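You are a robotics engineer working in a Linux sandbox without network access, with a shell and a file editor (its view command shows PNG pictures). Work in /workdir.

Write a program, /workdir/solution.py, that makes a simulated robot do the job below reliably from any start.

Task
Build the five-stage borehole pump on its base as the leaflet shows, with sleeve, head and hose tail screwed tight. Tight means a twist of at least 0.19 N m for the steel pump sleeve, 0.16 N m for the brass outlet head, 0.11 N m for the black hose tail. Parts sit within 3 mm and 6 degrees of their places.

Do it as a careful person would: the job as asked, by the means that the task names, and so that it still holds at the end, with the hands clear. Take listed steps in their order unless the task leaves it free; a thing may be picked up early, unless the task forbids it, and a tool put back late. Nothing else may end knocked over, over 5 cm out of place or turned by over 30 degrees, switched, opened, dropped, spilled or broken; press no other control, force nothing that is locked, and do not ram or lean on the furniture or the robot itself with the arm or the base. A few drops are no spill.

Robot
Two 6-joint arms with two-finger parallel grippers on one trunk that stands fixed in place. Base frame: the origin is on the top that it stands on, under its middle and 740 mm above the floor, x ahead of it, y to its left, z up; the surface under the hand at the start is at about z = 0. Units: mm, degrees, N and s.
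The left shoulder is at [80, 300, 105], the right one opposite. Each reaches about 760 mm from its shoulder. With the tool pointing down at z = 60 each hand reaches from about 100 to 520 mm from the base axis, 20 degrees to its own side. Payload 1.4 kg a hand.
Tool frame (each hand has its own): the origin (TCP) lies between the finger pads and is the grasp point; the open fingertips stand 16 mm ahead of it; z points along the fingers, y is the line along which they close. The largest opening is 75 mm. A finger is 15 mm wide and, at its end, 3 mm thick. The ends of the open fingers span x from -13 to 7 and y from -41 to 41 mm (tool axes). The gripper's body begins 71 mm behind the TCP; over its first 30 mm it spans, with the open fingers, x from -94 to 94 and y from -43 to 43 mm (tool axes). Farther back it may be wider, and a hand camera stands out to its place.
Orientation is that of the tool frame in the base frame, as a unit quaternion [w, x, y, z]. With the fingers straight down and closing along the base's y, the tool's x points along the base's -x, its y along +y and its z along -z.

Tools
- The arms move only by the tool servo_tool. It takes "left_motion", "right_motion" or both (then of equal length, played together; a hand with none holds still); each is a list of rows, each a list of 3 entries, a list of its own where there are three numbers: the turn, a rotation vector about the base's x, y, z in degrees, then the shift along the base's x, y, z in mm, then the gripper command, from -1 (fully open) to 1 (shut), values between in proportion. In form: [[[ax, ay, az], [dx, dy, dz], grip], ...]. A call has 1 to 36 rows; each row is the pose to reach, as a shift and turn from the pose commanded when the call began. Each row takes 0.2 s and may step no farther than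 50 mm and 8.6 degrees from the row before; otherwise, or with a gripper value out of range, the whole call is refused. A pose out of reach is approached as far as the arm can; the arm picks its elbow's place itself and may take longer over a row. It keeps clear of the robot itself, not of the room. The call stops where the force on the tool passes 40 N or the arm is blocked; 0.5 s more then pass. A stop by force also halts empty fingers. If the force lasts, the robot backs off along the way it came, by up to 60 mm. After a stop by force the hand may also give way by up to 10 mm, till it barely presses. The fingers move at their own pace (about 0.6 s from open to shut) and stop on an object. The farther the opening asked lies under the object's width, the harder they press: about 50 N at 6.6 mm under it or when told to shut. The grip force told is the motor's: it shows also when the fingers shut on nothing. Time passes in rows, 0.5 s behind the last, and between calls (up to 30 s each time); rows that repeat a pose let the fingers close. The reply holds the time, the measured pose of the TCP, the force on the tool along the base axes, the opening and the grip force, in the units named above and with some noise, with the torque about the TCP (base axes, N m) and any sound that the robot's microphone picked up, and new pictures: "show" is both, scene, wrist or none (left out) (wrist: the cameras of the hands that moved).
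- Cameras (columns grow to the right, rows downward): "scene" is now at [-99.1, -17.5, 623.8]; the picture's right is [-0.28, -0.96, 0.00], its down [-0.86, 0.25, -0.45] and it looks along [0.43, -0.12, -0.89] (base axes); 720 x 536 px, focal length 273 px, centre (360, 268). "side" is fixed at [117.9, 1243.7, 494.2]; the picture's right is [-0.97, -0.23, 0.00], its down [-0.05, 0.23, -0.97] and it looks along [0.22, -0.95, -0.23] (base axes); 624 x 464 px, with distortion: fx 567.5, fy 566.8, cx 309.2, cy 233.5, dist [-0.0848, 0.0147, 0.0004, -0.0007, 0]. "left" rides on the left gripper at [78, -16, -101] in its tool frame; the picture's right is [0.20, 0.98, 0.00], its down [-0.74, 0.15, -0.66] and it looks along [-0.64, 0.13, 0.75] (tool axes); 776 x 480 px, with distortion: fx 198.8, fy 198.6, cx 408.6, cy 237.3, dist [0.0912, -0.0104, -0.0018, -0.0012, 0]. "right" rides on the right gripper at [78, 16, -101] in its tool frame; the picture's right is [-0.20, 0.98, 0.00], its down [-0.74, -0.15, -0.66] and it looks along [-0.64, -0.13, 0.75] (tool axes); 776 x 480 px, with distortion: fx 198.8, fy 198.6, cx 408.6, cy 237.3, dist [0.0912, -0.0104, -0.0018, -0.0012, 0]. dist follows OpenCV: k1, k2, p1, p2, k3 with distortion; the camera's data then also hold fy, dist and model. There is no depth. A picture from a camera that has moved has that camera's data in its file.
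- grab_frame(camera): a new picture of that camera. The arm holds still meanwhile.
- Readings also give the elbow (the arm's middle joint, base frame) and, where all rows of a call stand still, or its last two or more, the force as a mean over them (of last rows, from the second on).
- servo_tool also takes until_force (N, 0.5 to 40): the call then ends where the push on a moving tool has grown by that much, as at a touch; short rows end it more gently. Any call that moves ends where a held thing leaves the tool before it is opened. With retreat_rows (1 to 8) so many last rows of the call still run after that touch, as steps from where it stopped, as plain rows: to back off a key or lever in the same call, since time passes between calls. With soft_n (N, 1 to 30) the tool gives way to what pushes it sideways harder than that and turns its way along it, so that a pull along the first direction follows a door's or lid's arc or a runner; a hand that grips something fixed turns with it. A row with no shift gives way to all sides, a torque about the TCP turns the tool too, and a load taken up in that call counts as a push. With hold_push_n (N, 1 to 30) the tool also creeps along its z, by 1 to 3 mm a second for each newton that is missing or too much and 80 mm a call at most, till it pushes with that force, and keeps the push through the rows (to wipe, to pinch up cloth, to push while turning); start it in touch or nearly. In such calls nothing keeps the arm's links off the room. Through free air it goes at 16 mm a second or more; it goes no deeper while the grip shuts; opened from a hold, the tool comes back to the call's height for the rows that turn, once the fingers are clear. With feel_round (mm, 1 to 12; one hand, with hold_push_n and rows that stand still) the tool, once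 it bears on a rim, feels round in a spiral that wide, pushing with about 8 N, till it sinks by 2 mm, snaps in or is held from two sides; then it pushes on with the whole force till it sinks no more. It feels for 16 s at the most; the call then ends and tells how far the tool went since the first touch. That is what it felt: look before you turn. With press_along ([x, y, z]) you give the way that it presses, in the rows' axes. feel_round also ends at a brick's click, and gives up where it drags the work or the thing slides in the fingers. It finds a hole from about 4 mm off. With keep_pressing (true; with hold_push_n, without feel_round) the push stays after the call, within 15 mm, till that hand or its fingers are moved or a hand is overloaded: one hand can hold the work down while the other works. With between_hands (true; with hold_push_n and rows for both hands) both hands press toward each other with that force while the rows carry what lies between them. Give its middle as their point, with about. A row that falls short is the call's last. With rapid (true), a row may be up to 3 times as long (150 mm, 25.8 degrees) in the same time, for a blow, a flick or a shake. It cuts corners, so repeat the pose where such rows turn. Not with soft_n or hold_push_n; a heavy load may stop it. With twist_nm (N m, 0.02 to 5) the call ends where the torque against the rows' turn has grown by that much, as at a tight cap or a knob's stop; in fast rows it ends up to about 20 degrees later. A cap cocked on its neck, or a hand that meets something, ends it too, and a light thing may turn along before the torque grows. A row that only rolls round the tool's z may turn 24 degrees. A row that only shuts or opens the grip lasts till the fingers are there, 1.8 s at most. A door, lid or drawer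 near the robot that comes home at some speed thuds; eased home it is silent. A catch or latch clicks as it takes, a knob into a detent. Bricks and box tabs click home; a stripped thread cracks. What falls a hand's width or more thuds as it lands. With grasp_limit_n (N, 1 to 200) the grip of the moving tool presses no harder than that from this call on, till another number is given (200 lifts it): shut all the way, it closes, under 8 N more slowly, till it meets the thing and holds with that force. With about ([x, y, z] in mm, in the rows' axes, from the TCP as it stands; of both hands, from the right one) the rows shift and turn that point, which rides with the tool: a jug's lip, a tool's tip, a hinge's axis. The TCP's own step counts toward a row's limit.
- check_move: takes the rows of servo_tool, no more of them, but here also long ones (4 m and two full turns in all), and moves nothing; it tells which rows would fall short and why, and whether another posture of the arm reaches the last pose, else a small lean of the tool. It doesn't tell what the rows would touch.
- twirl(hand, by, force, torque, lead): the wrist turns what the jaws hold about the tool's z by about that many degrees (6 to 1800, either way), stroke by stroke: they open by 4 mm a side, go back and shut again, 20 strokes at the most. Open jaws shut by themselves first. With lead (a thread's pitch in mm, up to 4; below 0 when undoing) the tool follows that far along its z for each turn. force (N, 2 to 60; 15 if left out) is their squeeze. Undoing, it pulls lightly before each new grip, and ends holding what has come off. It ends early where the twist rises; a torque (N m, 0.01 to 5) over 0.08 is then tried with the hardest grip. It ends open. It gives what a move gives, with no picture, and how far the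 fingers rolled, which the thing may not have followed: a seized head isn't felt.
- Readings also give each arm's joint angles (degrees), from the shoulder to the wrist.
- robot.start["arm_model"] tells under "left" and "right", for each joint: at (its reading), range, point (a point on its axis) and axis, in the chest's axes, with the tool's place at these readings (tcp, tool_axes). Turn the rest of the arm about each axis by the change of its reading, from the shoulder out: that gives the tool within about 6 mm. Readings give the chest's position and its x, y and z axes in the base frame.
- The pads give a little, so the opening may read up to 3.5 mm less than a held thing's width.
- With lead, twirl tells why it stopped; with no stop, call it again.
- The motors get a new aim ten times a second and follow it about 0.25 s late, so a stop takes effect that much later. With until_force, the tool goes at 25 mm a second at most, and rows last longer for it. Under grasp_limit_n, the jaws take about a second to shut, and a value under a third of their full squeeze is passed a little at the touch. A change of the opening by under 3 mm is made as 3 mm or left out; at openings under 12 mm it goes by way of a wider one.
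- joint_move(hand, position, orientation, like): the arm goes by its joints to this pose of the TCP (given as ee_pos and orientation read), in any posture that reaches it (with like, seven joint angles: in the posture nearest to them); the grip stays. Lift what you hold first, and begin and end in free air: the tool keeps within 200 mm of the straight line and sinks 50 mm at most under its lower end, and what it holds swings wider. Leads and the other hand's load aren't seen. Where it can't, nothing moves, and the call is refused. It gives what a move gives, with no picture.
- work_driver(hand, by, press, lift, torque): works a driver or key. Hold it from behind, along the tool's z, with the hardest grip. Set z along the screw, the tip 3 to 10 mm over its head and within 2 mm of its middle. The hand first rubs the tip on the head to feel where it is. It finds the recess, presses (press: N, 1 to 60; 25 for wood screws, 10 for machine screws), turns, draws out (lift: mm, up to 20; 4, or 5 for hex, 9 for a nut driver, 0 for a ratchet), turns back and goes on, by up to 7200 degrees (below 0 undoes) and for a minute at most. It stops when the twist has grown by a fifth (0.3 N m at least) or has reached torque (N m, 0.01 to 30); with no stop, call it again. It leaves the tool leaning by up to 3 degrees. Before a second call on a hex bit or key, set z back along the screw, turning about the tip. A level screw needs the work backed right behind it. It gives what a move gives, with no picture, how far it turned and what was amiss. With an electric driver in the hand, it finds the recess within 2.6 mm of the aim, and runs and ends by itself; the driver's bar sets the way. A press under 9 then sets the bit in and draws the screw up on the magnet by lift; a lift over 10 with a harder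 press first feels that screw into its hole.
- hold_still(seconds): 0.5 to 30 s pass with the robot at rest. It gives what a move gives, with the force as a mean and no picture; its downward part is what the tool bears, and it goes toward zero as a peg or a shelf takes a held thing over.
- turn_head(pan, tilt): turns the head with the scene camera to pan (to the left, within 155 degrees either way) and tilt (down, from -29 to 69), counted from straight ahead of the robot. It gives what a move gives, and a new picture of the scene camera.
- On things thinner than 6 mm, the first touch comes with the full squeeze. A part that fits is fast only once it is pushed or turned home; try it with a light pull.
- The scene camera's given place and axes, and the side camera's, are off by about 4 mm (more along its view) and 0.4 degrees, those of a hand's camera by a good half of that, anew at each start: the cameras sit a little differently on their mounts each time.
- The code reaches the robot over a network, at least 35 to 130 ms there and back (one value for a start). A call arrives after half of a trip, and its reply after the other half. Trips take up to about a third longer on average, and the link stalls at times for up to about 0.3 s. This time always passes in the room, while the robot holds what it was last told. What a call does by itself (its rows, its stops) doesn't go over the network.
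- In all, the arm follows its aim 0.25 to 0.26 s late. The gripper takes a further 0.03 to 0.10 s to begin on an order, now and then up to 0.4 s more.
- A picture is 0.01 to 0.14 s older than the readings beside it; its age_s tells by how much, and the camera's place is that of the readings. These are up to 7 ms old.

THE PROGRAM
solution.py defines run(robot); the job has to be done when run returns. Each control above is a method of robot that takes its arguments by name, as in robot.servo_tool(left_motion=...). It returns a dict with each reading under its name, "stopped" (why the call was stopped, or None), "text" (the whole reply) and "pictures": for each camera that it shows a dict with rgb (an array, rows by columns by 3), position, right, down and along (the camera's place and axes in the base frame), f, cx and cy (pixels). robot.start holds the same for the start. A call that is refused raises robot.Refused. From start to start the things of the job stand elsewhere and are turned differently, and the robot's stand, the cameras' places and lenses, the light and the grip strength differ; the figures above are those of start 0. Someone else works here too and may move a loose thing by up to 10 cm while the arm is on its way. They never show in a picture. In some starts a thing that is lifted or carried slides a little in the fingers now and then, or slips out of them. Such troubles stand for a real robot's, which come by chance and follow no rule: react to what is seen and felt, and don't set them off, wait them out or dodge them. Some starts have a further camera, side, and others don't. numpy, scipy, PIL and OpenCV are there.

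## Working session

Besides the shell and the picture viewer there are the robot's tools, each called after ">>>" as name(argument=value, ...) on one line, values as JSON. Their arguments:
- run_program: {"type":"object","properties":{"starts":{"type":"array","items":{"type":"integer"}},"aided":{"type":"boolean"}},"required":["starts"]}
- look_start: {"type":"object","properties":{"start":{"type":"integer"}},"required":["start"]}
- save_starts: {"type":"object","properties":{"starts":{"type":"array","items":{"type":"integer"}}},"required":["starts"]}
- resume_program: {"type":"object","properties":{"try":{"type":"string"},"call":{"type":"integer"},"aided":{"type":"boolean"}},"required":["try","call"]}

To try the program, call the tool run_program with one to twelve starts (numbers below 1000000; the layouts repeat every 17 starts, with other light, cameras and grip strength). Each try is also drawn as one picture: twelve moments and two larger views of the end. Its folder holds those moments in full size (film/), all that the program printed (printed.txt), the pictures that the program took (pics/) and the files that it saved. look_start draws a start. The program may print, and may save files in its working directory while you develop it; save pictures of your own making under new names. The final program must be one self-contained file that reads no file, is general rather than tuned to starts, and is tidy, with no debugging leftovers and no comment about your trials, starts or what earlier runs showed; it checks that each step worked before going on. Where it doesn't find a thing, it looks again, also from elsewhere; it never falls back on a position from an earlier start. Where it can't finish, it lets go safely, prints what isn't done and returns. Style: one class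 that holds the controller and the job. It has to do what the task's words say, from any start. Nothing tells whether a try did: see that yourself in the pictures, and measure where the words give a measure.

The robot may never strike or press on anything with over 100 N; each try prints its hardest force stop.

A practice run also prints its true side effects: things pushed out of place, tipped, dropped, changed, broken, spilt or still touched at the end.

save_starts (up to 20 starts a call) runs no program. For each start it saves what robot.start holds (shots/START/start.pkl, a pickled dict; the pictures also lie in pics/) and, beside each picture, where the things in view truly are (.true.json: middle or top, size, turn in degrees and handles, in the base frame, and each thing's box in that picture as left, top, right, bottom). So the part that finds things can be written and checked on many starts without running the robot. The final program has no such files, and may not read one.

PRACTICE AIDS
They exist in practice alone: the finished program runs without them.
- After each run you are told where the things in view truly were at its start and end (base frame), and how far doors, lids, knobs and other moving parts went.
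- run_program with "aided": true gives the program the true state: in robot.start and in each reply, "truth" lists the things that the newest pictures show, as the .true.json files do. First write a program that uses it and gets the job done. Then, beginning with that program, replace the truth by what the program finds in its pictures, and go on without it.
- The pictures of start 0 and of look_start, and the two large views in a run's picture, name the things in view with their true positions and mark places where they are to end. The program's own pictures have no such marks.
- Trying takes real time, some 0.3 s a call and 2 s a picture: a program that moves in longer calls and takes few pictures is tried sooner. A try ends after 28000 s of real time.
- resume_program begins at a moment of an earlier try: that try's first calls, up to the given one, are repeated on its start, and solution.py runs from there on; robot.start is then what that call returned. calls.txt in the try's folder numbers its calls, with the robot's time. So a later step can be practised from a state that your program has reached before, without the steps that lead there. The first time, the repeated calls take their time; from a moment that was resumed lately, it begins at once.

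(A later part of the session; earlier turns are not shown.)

>>> run_program(starts=[102,103,104,106,107,8,112,115,117,118], aided=true)

```text
start 102: the program ran to its end; ended at 1663 s after 881 calls; force stops 0; side effects: none; picture: runs/028_start102/film.png
truly, at the start (base frame, mm): strainer ring middle [620.0, 354.0, 15.0], turned -159.0 degrees; orange stage impeller middle [477.0, -60.0, 9.0], turned 16.0 degrees; grey diffuser middle [241.0, -212.0, 10.0], turned -24.0 degrees; orange stage impeller middle [331.0, 183.0, 9.0], turned 170.0 degrees; grey diffuser middle [384.0, -138.0, 10.0], turned -103.0 degrees; orange stage impeller middle [370.0, 257.0, 9.0], turned 167.0 degrees; grey diffuser middle [352.0, -476.0, 10.0], turned 175.0 degrees; orange stage impeller middle [376.0, 111.0, 9.0], turned -81.0 degrees; grey diffuser middle [408.0, -392.0, 10.0], turned -75.0 degrees; orange stage impeller middle [299.0, 82.0, 9.0], turned -155.0 degrees; grey diffuser middle [466.0, -256.0, 10.0], turned 17.0 degrees; white bearing spider middle [515.0, 268.0, 6.0], turned -93.0 degrees; red check valve middle [322.0, -351.0, 13.0], turned -140.0 degrees; steel pump sleeve middle [240.0, -19.0, 30.0], turned -163.0 degrees; brass outlet head middle [466.0, 57.0, 19.0], turned -85.0 degrees; black hose tail middle [215.0, -310.0, 23.0], turned -154.0 degrees
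truly, at the end (base frame, mm): strainer ring middle [370.0, -20.0, 47.0], turned 143.0 degrees; orange stage impeller middle [370.0, -20.0, 81.0], turned 30.0 degrees; grey diffuser middle [371.0, -20.0, 138.0], turned -49.0 degrees; orange stage impeller middle [370.0, -20.0, 100.0], turned 148.0 degrees; grey diffuser middle [371.0, -20.0, 157.0], turned -99.0 degrees; orange stage impeller middle [370.0, -20.0, 138.0], turned 150.0 degrees; grey diffuser middle [370.0, -20.0, 81.0], turned -114.0 degrees; grey diffuser middle [371.0, -20.0, 100.0], turned -13.0 degrees; orange stage impeller middle [370.0, -20.0, 119.0], turned -150.0 degrees; grey diffuser middle [371.0, -20.0, 119.0], turned 59.0 degrees; white bearing spider middle [370.0, -20.0, 173.0], turned -140.0 degrees; red check valve middle [370.0, -19.0, 221.0], turned -108.0 degrees; steel pump sleeve middle [370.0, -20.0, 126.0], turned -176.0 degrees; brass outlet head middle [370.0, -20.0, 201.0], turned -102.0 degrees; black hose tail middle [370.0, -20.0, 232.0], turned 178.0 degrees; clear starter cover middle [410.0, 630.0, 40.0], turned -90.0 degrees

start 103: the program ran to its end; ended at 1656 s after 875 calls; force stops 0; side effects: none; picture: runs/028_start103/film.png
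truly, at the start (base frame, mm): strainer ring middle [464.0, 290.0, 15.0], turned -83.0 degrees; orange stage impeller middle [485.0, 35.0, 9.0], turned -45.0 degrees; grey diffuser middle [232.0, -266.0, 10.0], turned -111.0 degrees; orange stage impeller middle [370.0, 104.0, 9.0], turned 154.0 degrees; grey diffuser middle [175.0, -23.0, 10.0], turned -11.0 degrees; orange stage impeller middle [302.0, -108.0, 9.0], turned 78.0 degrees; grey diffuser middle [498.0, -317.0, 10.0], turned -125.0 degrees; orange stage impeller middle [485.0, 123.0, 9.0], turned -124.0 degrees; grey diffuser middle [272.0, 20.0, 10.0], turned 105.0 degrees; orange stage impeller middle [484.0, 394.0, 9.0], turned 130.0 degrees; grey diffuser middle [479.0, -51.0, 10.0], turned -15.0 degrees; white bearing spider middle [354.0, 201.0, 6.0], turned -171.0 degrees; red check valve middle [185.0, -118.0, 13.0], turned -46.0 degrees; steel pump sleeve middle [359.0, 363.0, 30.0], turned 35.0 degrees; brass outlet head middle [436.0, -198.0, 19.0], turned 67.0 degrees; black hose tail middle [422.0, -280.0, 23.0], turned 93.0 degrees
truly, at the end (base frame, mm): strainer ring middle [370.0, -19.0, 47.0], turned -142.0 degrees; grey diffuser middle [370.0, -19.0, 157.0], turned -90.0 degrees; orange stage impeller middle [370.0, -20.0, 138.0], turned 150.0 degrees; grey diffuser middle [370.0, -20.0, 100.0], turned -39.0 degrees; orange stage impeller middle [370.0, -20.0, 119.0], turned 90.0 degrees; grey diffuser middle [369.0, -19.0, 119.0], turned -72.0 degrees; orange stage impeller middle [370.0, -20.0, 81.0], turned -150.0 degrees; grey diffuser middle [369.0, -19.0, 138.0], turned 80.0 degrees; orange stage impeller middle [370.0, -20.0, 157.0], turned -30.0 degrees; grey diffuser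 middle [371.0, -20.0, 81.0], turned -1.0 degrees; white bearing spider middle [370.0, -20.0, 173.0], turned 161.0 degrees; red check valve middle [370.0, -19.0, 221.0], turned -23.0 degrees; steel pump sleeve middle [370.0, -20.0, 126.0], turned 134.0 degrees; brass outlet head middle [370.0, -20.0, 201.0], turned 110.0 degrees; black hose tail middle [370.0, -20.0, 232.0], turned 136.0 degrees

start 104: the program ran to its end; ended at 1737 s after 932 calls; force stops 0; side effects: none; picture: runs/028_start104/film.png
truly, at the start (base frame, mm): strainer ring middle [576.0, 360.0, 15.0], turned 161.0 degrees; orange stage impeller middle [291.0, 51.0, 9.0], turned 86.0 degrees; grey diffuser middle [133.0, -34.0, 10.0], turned 129.0 degrees; orange stage impeller middle [239.0, 161.0, 9.0], turned -136.0 degrees; grey diffuser middle [220.0, 22.0, 10.0], turned 4.0 degrees; orange stage impeller middle [447.0, 434.0, 9.0], turned -129.0 degrees; grey diffuser middle [269.0, -322.0, 10.0], turned -27.0 degrees; orange stage impeller middle [165.0, 228.0, 9.0], turned -177.0 degrees; grey diffuser middle [401.0, -176.0, 10.0], turned -44.0 degrees; orange stage impeller middle [355.0, 341.0, 9.0], turned 2.0 degrees; grey diffuser middle [467.0, -441.0, 10.0], turned -140.0 degrees; white bearing spider middle [438.0, 235.0, 6.0], turned -152.0 degrees; red check valve middle [345.0, -99.0, 13.0], turned 158.0 degrees; steel pump sleeve middle [456.0, 92.0, 30.0], turned 29.0 degrees; brass outlet head middle [498.0, -126.0, 19.0], turned -112.0 degrees; black hose tail middle [492.0, -233.0, 23.0], turned -129.0 degrees
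truly, at the end (base frame, mm): strainer ring middle [370.0, -20.0, 47.0], turned 157.0 degrees; orange stage impeller middle [370.0, -20.0, 100.0], turned 91.0 degrees; grey diffuser middle [371.0, -20.0, 157.0], turned 54.0 degrees; orange stage impeller middle [370.0, -20.0, 138.0], turned -154.0 degrees; grey diffuser middle [370.0, -20.0, 100.0], turned -20.0 degrees; orange stage impeller middle [370.0, -20.0, 119.0], turned 149.0 degrees; grey diffuser middle [371.0, -20.0, 138.0], turned 38.0 degrees; orange stage impeller middle [370.0, -20.0, 157.0], turned 86.0 degrees; grey diffuser middle [370.0, -20.0, 81.0], turned -21.0 degrees; orange stage impeller middle [370.0, -20.0, 81.0], turned -30.0 degrees; grey diffuser middle [371.0, -20.0, 119.0], turned -85.0 degrees; white bearing spider middle [370.0, -21.0, 173.0], turned 167.0 degrees; steel pump sleeve middle [370.0, -20.0, 126.0], turned 148.0 degrees; brass outlet head middle [370.0, -20.0, 201.0], turned -90.0 degrees; black hose tail middle [370.0, -20.0, 232.0], turned -96.0 degrees; clear starter cover middle [410.0, 630.0, 40.0], turned -90.0 degrees

start 106: the program ran to its end; ended at 1617 s after 887 calls; force stops 0; side effects: none; picture: runs/028_start106/film.png
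truly, at the start (base frame, mm): strainer ring middle [409.0, 316.0, 15.0], turned -162.0 degrees; orange stage impeller middle [578.0, 189.0, 9.0], turned -116.0 degrees; grey diffuser middle [217.0, -202.0, 10.0], turned 84.0 degrees; orange stage impeller middle [180.0, 165.0, 9.0], turned 54.0 degrees; grey diffuser middle [273.0, -349.0, 10.0], turned 25.0 degrees; orange stage impeller middle [296.0, 116.0, 9.0], turned 118.0 degrees; grey diffuser middle [414.0, -220.0, 10.0], turned 155.0 degrees; orange stage impeller middle [374.0, 198.0, 9.0], turned -33.0 degrees; grey diffuser middle [473.0, -93.0, 10.0], turned 120.0 degrees; orange stage impeller middle [407.0, 126.0, 9.0], turned 164.0 degrees; grey diffuser middle [408.0, -475.0, 10.0], turned 143.0 degrees; white bearing spider middle [285.0, -21.0, 6.0], turned -96.0 degrees; steel pump sleeve middle [398.0, 28.0, 64.0], turned -76.0 degrees; brass outlet head middle [444.0, -318.0, 19.0], turned 27.0 degrees; black hose tail middle [497.0, -464.0, 23.0], turned -48.0 degrees; clear starter cover middle [410.0, 530.0, 40.0], turned -90.0 degrees
truly, at the end (base frame, mm): strainer ring middle [371.0, -120.0, 47.0], turned 135.0 degrees; orange stage impeller middle [370.0, -120.0, 157.0], turned -90.0 degrees; grey diffuser middle [370.0, -121.0, 157.0], turned 100.0 degrees; orange stage impeller middle [370.0, -120.0, 100.0], turned 27.0 degrees; grey diffuser middle [370.0, -121.0, 119.0], turned 84.0 degrees; orange stage impeller middle [370.0, -120.0, 81.0], turned 88.0 degrees; grey diffuser middle [370.0, -120.0, 81.0], turned 105.0 degrees; orange stage impeller middle [370.0, -120.0, 119.0], turned -34.0 degrees; grey diffuser middle [370.0, -121.0, 100.0], turned 160.0 degrees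; grey diffuser middle [370.0, -121.0, 138.0], turned -158.0 degrees; white bearing spider middle [370.0, -120.0, 173.0], turned -90.0 degrees; steel pump sleeve middle [370.0, -120.0, 126.0], turned -76.0 degrees; brass outlet head middle [370.0, -120.0, 201.0], turned 56.0 degrees; black hose tail middle [370.0, -120.0, 232.0], turned 1.0 degrees; clear starter cover middle [410.0, 530.0, 40.0], turned -90.0 degrees

start 107: the program ran to its end; ended at 1332 s after 721 calls; force stops 0; side effects: none; picture: runs/028_start107/film.png
truly, at the start (base frame, mm): strainer ring middle [392.0, 376.0, 15.0], turned 9.0 degrees; orange stage impeller middle [211.0, 98.0, 9.0], turned -139.0 degrees; grey diffuser middle [253.0, -229.0, 10.0], turned -60.0 degrees; orange stage impeller middle [65.0, 126.0, 9.0], turned -40.0 degrees; grey diffuser middle [393.0, -108.0, 10.0], turned -83.0 degrees; orange stage impeller middle [249.0, -130.0, 9.0], turned -7.0 degrees; grey diffuser middle [279.0, -1.0, 10.0], turned -52.0 degrees; orange stage impeller middle [277.0, 180.0, 9.0], turned -39.0 degrees; grey diffuser middle [358.0, -235.0, 10.0], turned -156.0 degrees; orange stage impeller middle [360.0, 187.0, 9.0], turned -165.0 degrees; grey diffuser middle [464.0, -439.0, 10.0], turned 8.0 degrees; white bearing spider middle [379.0, 73.0, 6.0], turned 6.0 degrees; red check valve middle [483.0, -145.0, 13.0], turned -86.0 degrees; steel pump sleeve middle [463.0, 19.0, 30.0], turned 90.0 degrees; brass outlet head middle [453.0, 161.0, 19.0], turned 164.0 degrees; black hose tail middle [168.0, -153.0, 23.0], turned -12.0 degrees
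truly, at the end (base frame, mm): strainer ring middle [370.0, -20.0, 47.0], turned -57.0 degrees; orange stage impeller middle [370.0, -20.0, 119.0], turned -148.0 degrees; grey diffuser middle [371.0, -19.0, 138.0], turned -69.0 degrees; orange stage impeller middle [370.0, -20.0, 157.0], turned -148.0 degrees; grey diffuser middle [371.0, -20.0, 81.0], turned -137.0 degrees; orange stage impeller middle [370.0, -20.0, 81.0], turned 30.0 degrees; grey diffuser middle [371.0, -20.0, 157.0], turned -89.0 degrees; orange stage impeller middle [370.0, -20.0, 138.0], turned -32.0 degrees; grey diffuser middle [371.0, -19.0, 119.0], turned -141.0 degrees; orange stage impeller middle [370.0, -20.0, 100.0], turned 150.0 degrees; grey diffuser middle [371.0, -20.0, 100.0], turned 69.0 degrees; white bearing spider middle [370.0, -20.0, 173.0], turned 50.0 degrees; red check valve middle [420.0, -354.0, 13.0], turned -115.0 degrees; steel pump sleeve middle [463.0, 19.0, 30.0], turned 90.0 degrees; brass outlet head middle [428.0, 364.0, 19.0], turned -167.0 degrees; black hose tail middle [168.0, -153.0, 23.0], turned -12.0 degrees

start 8: the program ran to its end; ended at 1365 s after 759 calls; force stops 0; side effects: none; picture: runs/028_start8/film.png
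truly, at the start (base frame, mm): strainer ring middle [211.0, 340.0, 15.0], turned -90.0 degrees; orange stage impeller middle [342.0, -165.0, 9.0], turned -31.0 degrees; grey diffuser middle [242.0, 132.0, 10.0], turned 103.0 degrees; orange stage impeller middle [252.0, -112.0, 9.0], turned -167.0 degrees; grey diffuser middle [439.0, -388.0, 10.0], turned 63.0 degrees; orange stage impeller middle [575.0, 315.0, 9.0], turned 64.0 degrees; grey diffuser middle [198.0, 32.0, 10.0], turned 115.0 degrees; orange stage impeller middle [335.0, 215.0, 9.0], turned 107.0 degrees; grey diffuser middle [345.0, -248.0, 10.0], turned 4.0 degrees; orange stage impeller middle [292.0, 281.0, 9.0], turned -5.0 degrees; grey diffuser middle [237.0, -341.0, 10.0], turned 164.0 degrees; white bearing spider middle [437.0, 226.0, 6.0], turned -87.0 degrees; red check valve middle [539.0, -31.0, 13.0], turned 103.0 degrees; steel pump sleeve middle [418.0, 75.0, 30.0], turned -15.0 degrees; brass outlet head middle [465.0, -81.0, 19.0], turned 176.0 degrees; black hose tail middle [472.0, -191.0, 23.0], turned 105.0 degrees
truly, at the end (base frame, mm): strainer ring middle [370.0, -20.0, 47.0], turned 127.0 degrees; orange stage impeller middle [370.0, -20.0, 100.0], turned -30.0 degrees; grey diffuser middle [370.0, -21.0, 138.0], turned 116.0 degrees; orange stage impeller middle [370.0, -20.0, 81.0], turned -150.0 degrees; grey diffuser middle [370.0, -20.0, 119.0], turned 122.0 degrees; orange stage impeller middle [370.0, -20.0, 157.0], turned 30.0 degrees; grey diffuser middle [370.0, -21.0, 100.0], turned 130.0 degrees; orange stage impeller middle [370.0, -20.0, 119.0], turned 90.0 degrees; grey diffuser middle [370.0, -20.0, 81.0], turned 35.0 degrees; orange stage impeller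 middle [370.0, -20.0, 138.0], turned -91.0 degrees; grey diffuser middle [370.0, -21.0, 157.0], turned -105.0 degrees; white bearing spider middle [370.0, -20.0, 173.0], turned -124.0 degrees; red check valve middle [539.0, -31.0, 13.0], turned 103.0 degrees; steel pump sleeve middle [370.0, -20.0, 126.0], turned -137.0 degrees; brass outlet head middle [416.0, -396.0, 19.0], turned 122.0 degrees; black hose tail middle [472.0, -191.0, 23.0], turned 105.0 degrees

start 112: the program ran to its end; ended at 1157 s after 601 calls; force stops 0; side effects: none; picture: runs/028_start112/film.png
truly, at the start (base frame, mm): strainer ring middle [432.0, 223.0, 15.0], turned 180.0 degrees; orange stage impeller middle [194.0, -96.0, 9.0], turned -2.0 degrees; grey diffuser middle [375.0, -97.0, 10.0], turned 55.0 degrees; orange stage impeller middle [345.0, 168.0, 9.0], turned 151.0 degrees; grey diffuser middle [502.0, -70.0, 10.0], turned -82.0 degrees; orange stage impeller middle [291.0, 71.0, 9.0], turned -180.0 degrees; grey diffuser middle [468.0, 46.0, 10.0], turned 12.0 degrees; orange stage impeller middle [186.0, 212.0, 9.0], turned -156.0 degrees; grey diffuser middle [475.0, 130.0, 10.0], turned -27.0 degrees; orange stage impeller middle [269.0, 282.0, 9.0], turned -29.0 degrees; grey diffuser middle [308.0, -234.0, 10.0], turned 123.0 degrees; white bearing spider middle [408.0, 489.0, 6.0], turned -94.0 degrees; red check valve middle [626.0, -147.0, 13.0], turned -6.0 degrees; steel pump sleeve middle [582.0, 451.0, 30.0], turned -86.0 degrees; brass outlet head middle [556.0, -321.0, 19.0], turned -81.0 degrees; black hose tail middle [438.0, -273.0, 23.0], turned 122.0 degrees
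truly, at the end (base frame, mm): strainer ring middle [370.0, 80.0, 47.0], turned 157.0 degrees; orange stage impeller middle [370.0, 80.0, 100.0], turned 30.0 degrees; grey diffuser middle [370.0, 80.0, 157.0], turned 77.0 degrees; orange stage impeller middle [370.0, 80.0, 138.0], turned -150.0 degrees; grey diffuser middle [370.0, 80.0, 81.0], turned -87.0 degrees; orange stage impeller middle [370.0, 80.0, 157.0], turned 149.0 degrees; grey diffuser middle [370.0, 81.0, 119.0], turned -32.0 degrees; orange stage impeller middle [370.0, 80.0, 119.0], turned -150.0 degrees; grey diffuser middle [370.0, 81.0, 100.0], turned -12.0 degrees; orange stage impeller middle [370.0, 80.0, 81.0], turned -90.0 degrees; grey diffuser middle [370.0, 81.0, 138.0], turned 154.0 degrees; white bearing spider middle [370.0, 80.0, 173.0], turned -148.0 degrees; red check valve middle [626.0, -147.0, 13.0], turned -6.0 degrees; steel pump sleeve middle [370.0, 80.0, 126.0], turned 169.0 degrees; brass outlet head middle [411.0, 397.0, 19.0], turned 6.0 degrees; black hose tail middle [438.0, -273.0, 23.0], turned 122.0 degrees

start 115: the program ran to its end; ended at 2958 s after 1486 calls; force stops 0; side effects: none; picture: runs/028_start115/film.png
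truly, at the start (base frame, mm): strainer ring middle [556.0, 288.0, 15.0], turned 163.0 degrees; orange stage impeller middle [179.0, 251.0, 9.0], turned -101.0 degrees; grey diffuser middle [366.0, -206.0, 10.0], turned -85.0 degrees; orange stage impeller middle [333.0, 430.0, 9.0], turned -9.0 degrees; grey diffuser middle [470.0, -413.0, 10.0], turned -14.0 degrees; orange stage impeller middle [281.0, -84.0, 9.0], turned -81.0 degrees; grey diffuser middle [529.0, -272.0, 10.0], turned 118.0 degrees; orange stage impeller middle [326.0, 138.0, 9.0], turned -67.0 degrees; grey diffuser middle [463.0, -117.0, 10.0], turned 111.0 degrees; orange stage impeller middle [289.0, 49.0, 9.0], turned -142.0 degrees; grey diffuser middle [195.0, -304.0, 10.0], turned -157.0 degrees; white bearing spider middle [456.0, 150.0, 6.0], turned 7.0 degrees; red check valve middle [374.0, -100.0, 13.0], turned 115.0 degrees; steel pump sleeve middle [135.0, 89.0, 30.0], turned 33.0 degrees; brass outlet head middle [154.0, -28.0, 19.0], turned 59.0 degrees; black hose tail middle [340.0, -421.0, 23.0], turned -91.0 degrees
truly, at the end (base frame, mm): strainer ring middle [370.0, -19.0, 47.0], turned 159.0 degrees; grey diffuser middle [371.0, -20.0, 101.0], turned -63.0 degrees; orange stage impeller middle [514.0, 227.0, 12.0], turned -163.0 degrees; grey diffuser middle [371.0, -20.0, 120.0], turned 49.0 degrees; orange stage impeller middle [370.0, -20.0, 100.0], turned -89.0 degrees; grey diffuser middle [371.0, -19.0, 139.0], turned 150.0 degrees; grey diffuser middle [370.0, -21.0, 82.0], turned 133.0 degrees; orange stage impeller middle [370.0, -20.0, 119.0], turned -89.0 degrees; grey diffuser middle [195.0, -304.0, 10.0], turned -157.0 degrees; white bearing spider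 middle [400.0, 174.0, 6.0], turned -30.0 degrees; red check valve middle [374.0, -100.0, 13.0], turned 115.0 degrees; steel pump sleeve middle [135.0, 89.0, 30.0], turned 33.0 degrees; brass outlet head middle [154.0, -28.0, 19.0], turned 59.0 degrees; black hose tail middle [340.0, -421.0, 23.0], turned -91.0 degrees; clear starter cover middle [410.0, 630.0, 40.0], turned -90.0 degrees

start 117: the program ran to its end; ended at 1144 s after 602 calls; force stops 0; side effects: none; picture: runs/028_start117/film.png
truly, at the start (base frame, mm): strainer ring middle [427.0, 145.0, 15.0], turned -122.0 degrees; orange stage impeller middle [267.0, -319.0, 9.0], turned -136.0 degrees; grey diffuser middle [244.0, -159.0, 10.0], turned 33.0 degrees; orange stage impeller middle [132.0, 35.0, 9.0], turned 91.0 degrees; grey diffuser middle [142.0, -442.0, 10.0], turned 149.0 degrees; orange stage impeller middle [617.0, 96.0, 9.0], turned -175.0 degrees; grey diffuser middle [485.0, -396.0, 10.0], turned -70.0 degrees; orange stage impeller middle [458.0, -282.0, 9.0], turned -3.0 degrees; grey diffuser middle [536.0, -574.0, 10.0], turned 166.0 degrees; orange stage impeller middle [282.0, 196.0, 9.0], turned 58.0 degrees; grey diffuser middle [422.0, -583.0, 10.0], turned -37.0 degrees; white bearing spider middle [319.0, 19.0, 6.0], turned -170.0 degrees; red check valve middle [412.0, -380.0, 13.0], turned 158.0 degrees; steel pump sleeve middle [456.0, -98.0, 30.0], turned -133.0 degrees; brass outlet head middle [342.0, -488.0, 19.0], turned -75.0 degrees; black hose tail middle [341.0, -304.0, 23.0], turned -75.0 degrees
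truly, at the end (base frame, mm): strainer ring middle [370.0, -220.0, 47.0], turned -157.0 degrees; orange stage impeller middle [370.0, -220.0, 100.0], turned -91.0 degrees; grey diffuser middle [370.0, -220.0, 138.0], turned -70.0 degrees; orange stage impeller middle [370.0, -220.0, 138.0], turned -31.0 degrees; grey diffuser middle [370.0, -220.0, 157.0], turned -56.0 degrees; orange stage impeller middle [370.0, -220.0, 157.0], turned 90.0 degrees; grey diffuser middle [370.0, -220.0, 81.0], turned -54.0 degrees; orange stage impeller middle [370.0, -220.0, 81.0], turned 30.0 degrees; grey diffuser middle [370.0, -220.0, 119.0], turned -178.0 degrees; orange stage impeller middle [370.0, -220.0, 119.0], turned 30.0 degrees; grey diffuser middle [370.0, -220.0, 100.0], turned -12.0 degrees; white bearing spider middle [370.0, -220.0, 173.0], turned 154.0 degrees; red check valve middle [412.0, -380.0, 13.0], turned 158.0 degrees; steel pump sleeve middle [370.0, -220.0, 126.0], turned -145.0 degrees; brass outlet head middle [191.0, 42.0, 19.0], turned 29.0 degrees; black hose tail middle [341.0, -304.0, 23.0], turned -75.0 degrees

start 118: the program ran to its end; ended at 1160 s after 612 calls; force stops 0; side effects: none; picture: runs/028_start118/film.png
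truly, at the start (base frame, mm): strainer ring middle [482.0, 264.0, 15.0], turned 19.0 degrees; orange stage impeller middle [320.0, 3.0, 9.0], turned 88.0 degrees; grey diffuser middle [172.0, -177.0, 10.0], turned -89.0 degrees; orange stage impeller middle [275.0, -96.0, 9.0], turned -171.0 degrees; grey diffuser middle [375.0, -338.0, 10.0], turned 176.0 degrees; orange stage impeller middle [297.0, -213.0, 9.0], turned 79.0 degrees; grey diffuser middle [180.0, -23.0, 10.0], turned 135.0 degrees; orange stage impeller middle [493.0, -39.0, 9.0], turned -72.0 degrees; grey diffuser middle [399.0, -28.0, 10.0], turned -41.0 degrees; orange stage impeller middle [336.0, 116.0, 9.0], turned -126.0 degrees; grey diffuser middle [213.0, -371.0, 10.0], turned -88.0 degrees; white bearing spider middle [108.0, 85.0, 6.0], turned -9.0 degrees; red check valve middle [445.0, -123.0, 13.0], turned -34.0 degrees; steel pump sleeve middle [481.0, 130.0, 30.0], turned 121.0 degrees; brass outlet head middle [308.0, -542.0, 19.0], turned -176.0 degrees; black hose tail middle [491.0, -273.0, 23.0], turned -111.0 degrees
truly, at the end (base frame, mm): strainer ring middle [370.0, -120.0, 47.0], turned -37.0 degrees; orange stage impeller middle [370.0, -120.0, 119.0], turned 90.0 degrees; grey diffuser middle [370.0, -120.0, 138.0], turned -63.0 degrees; orange stage impeller middle [370.0, -120.0, 138.0], turned -150.0 degrees; grey diffuser middle [370.0, -120.0, 119.0], turned -143.0 degrees; orange stage impeller middle [370.0, -120.0, 100.0], turned 90.0 degrees; grey diffuser middle [370.0, -119.0, 100.0], turned 96.0 degrees; grey diffuser middle [370.0, -120.0, 81.0], turned 5.0 degrees; grey diffuser middle [370.0, -120.0, 157.0], turned 22.0 degrees; white bearing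 spider middle [371.0, -120.0, 173.0], turned -16.0 degrees; red check valve middle [445.0, -123.0, 13.0], turned -34.0 degrees; steel pump sleeve middle [370.0, -120.0, 126.0], turned 125.0 degrees; brass outlet head middle [416.0, -408.0, 19.0], turned -151.0 degrees; black hose tail middle [491.0, -273.0, 23.0], turned -111.0 degrees; borehole pump leaflet middle [648.0, -238.0, 133.0], turned -88.0 degrees; red bearing bracket middle [700.0, -550.0, 20.0], turned -70.0 degrees
```

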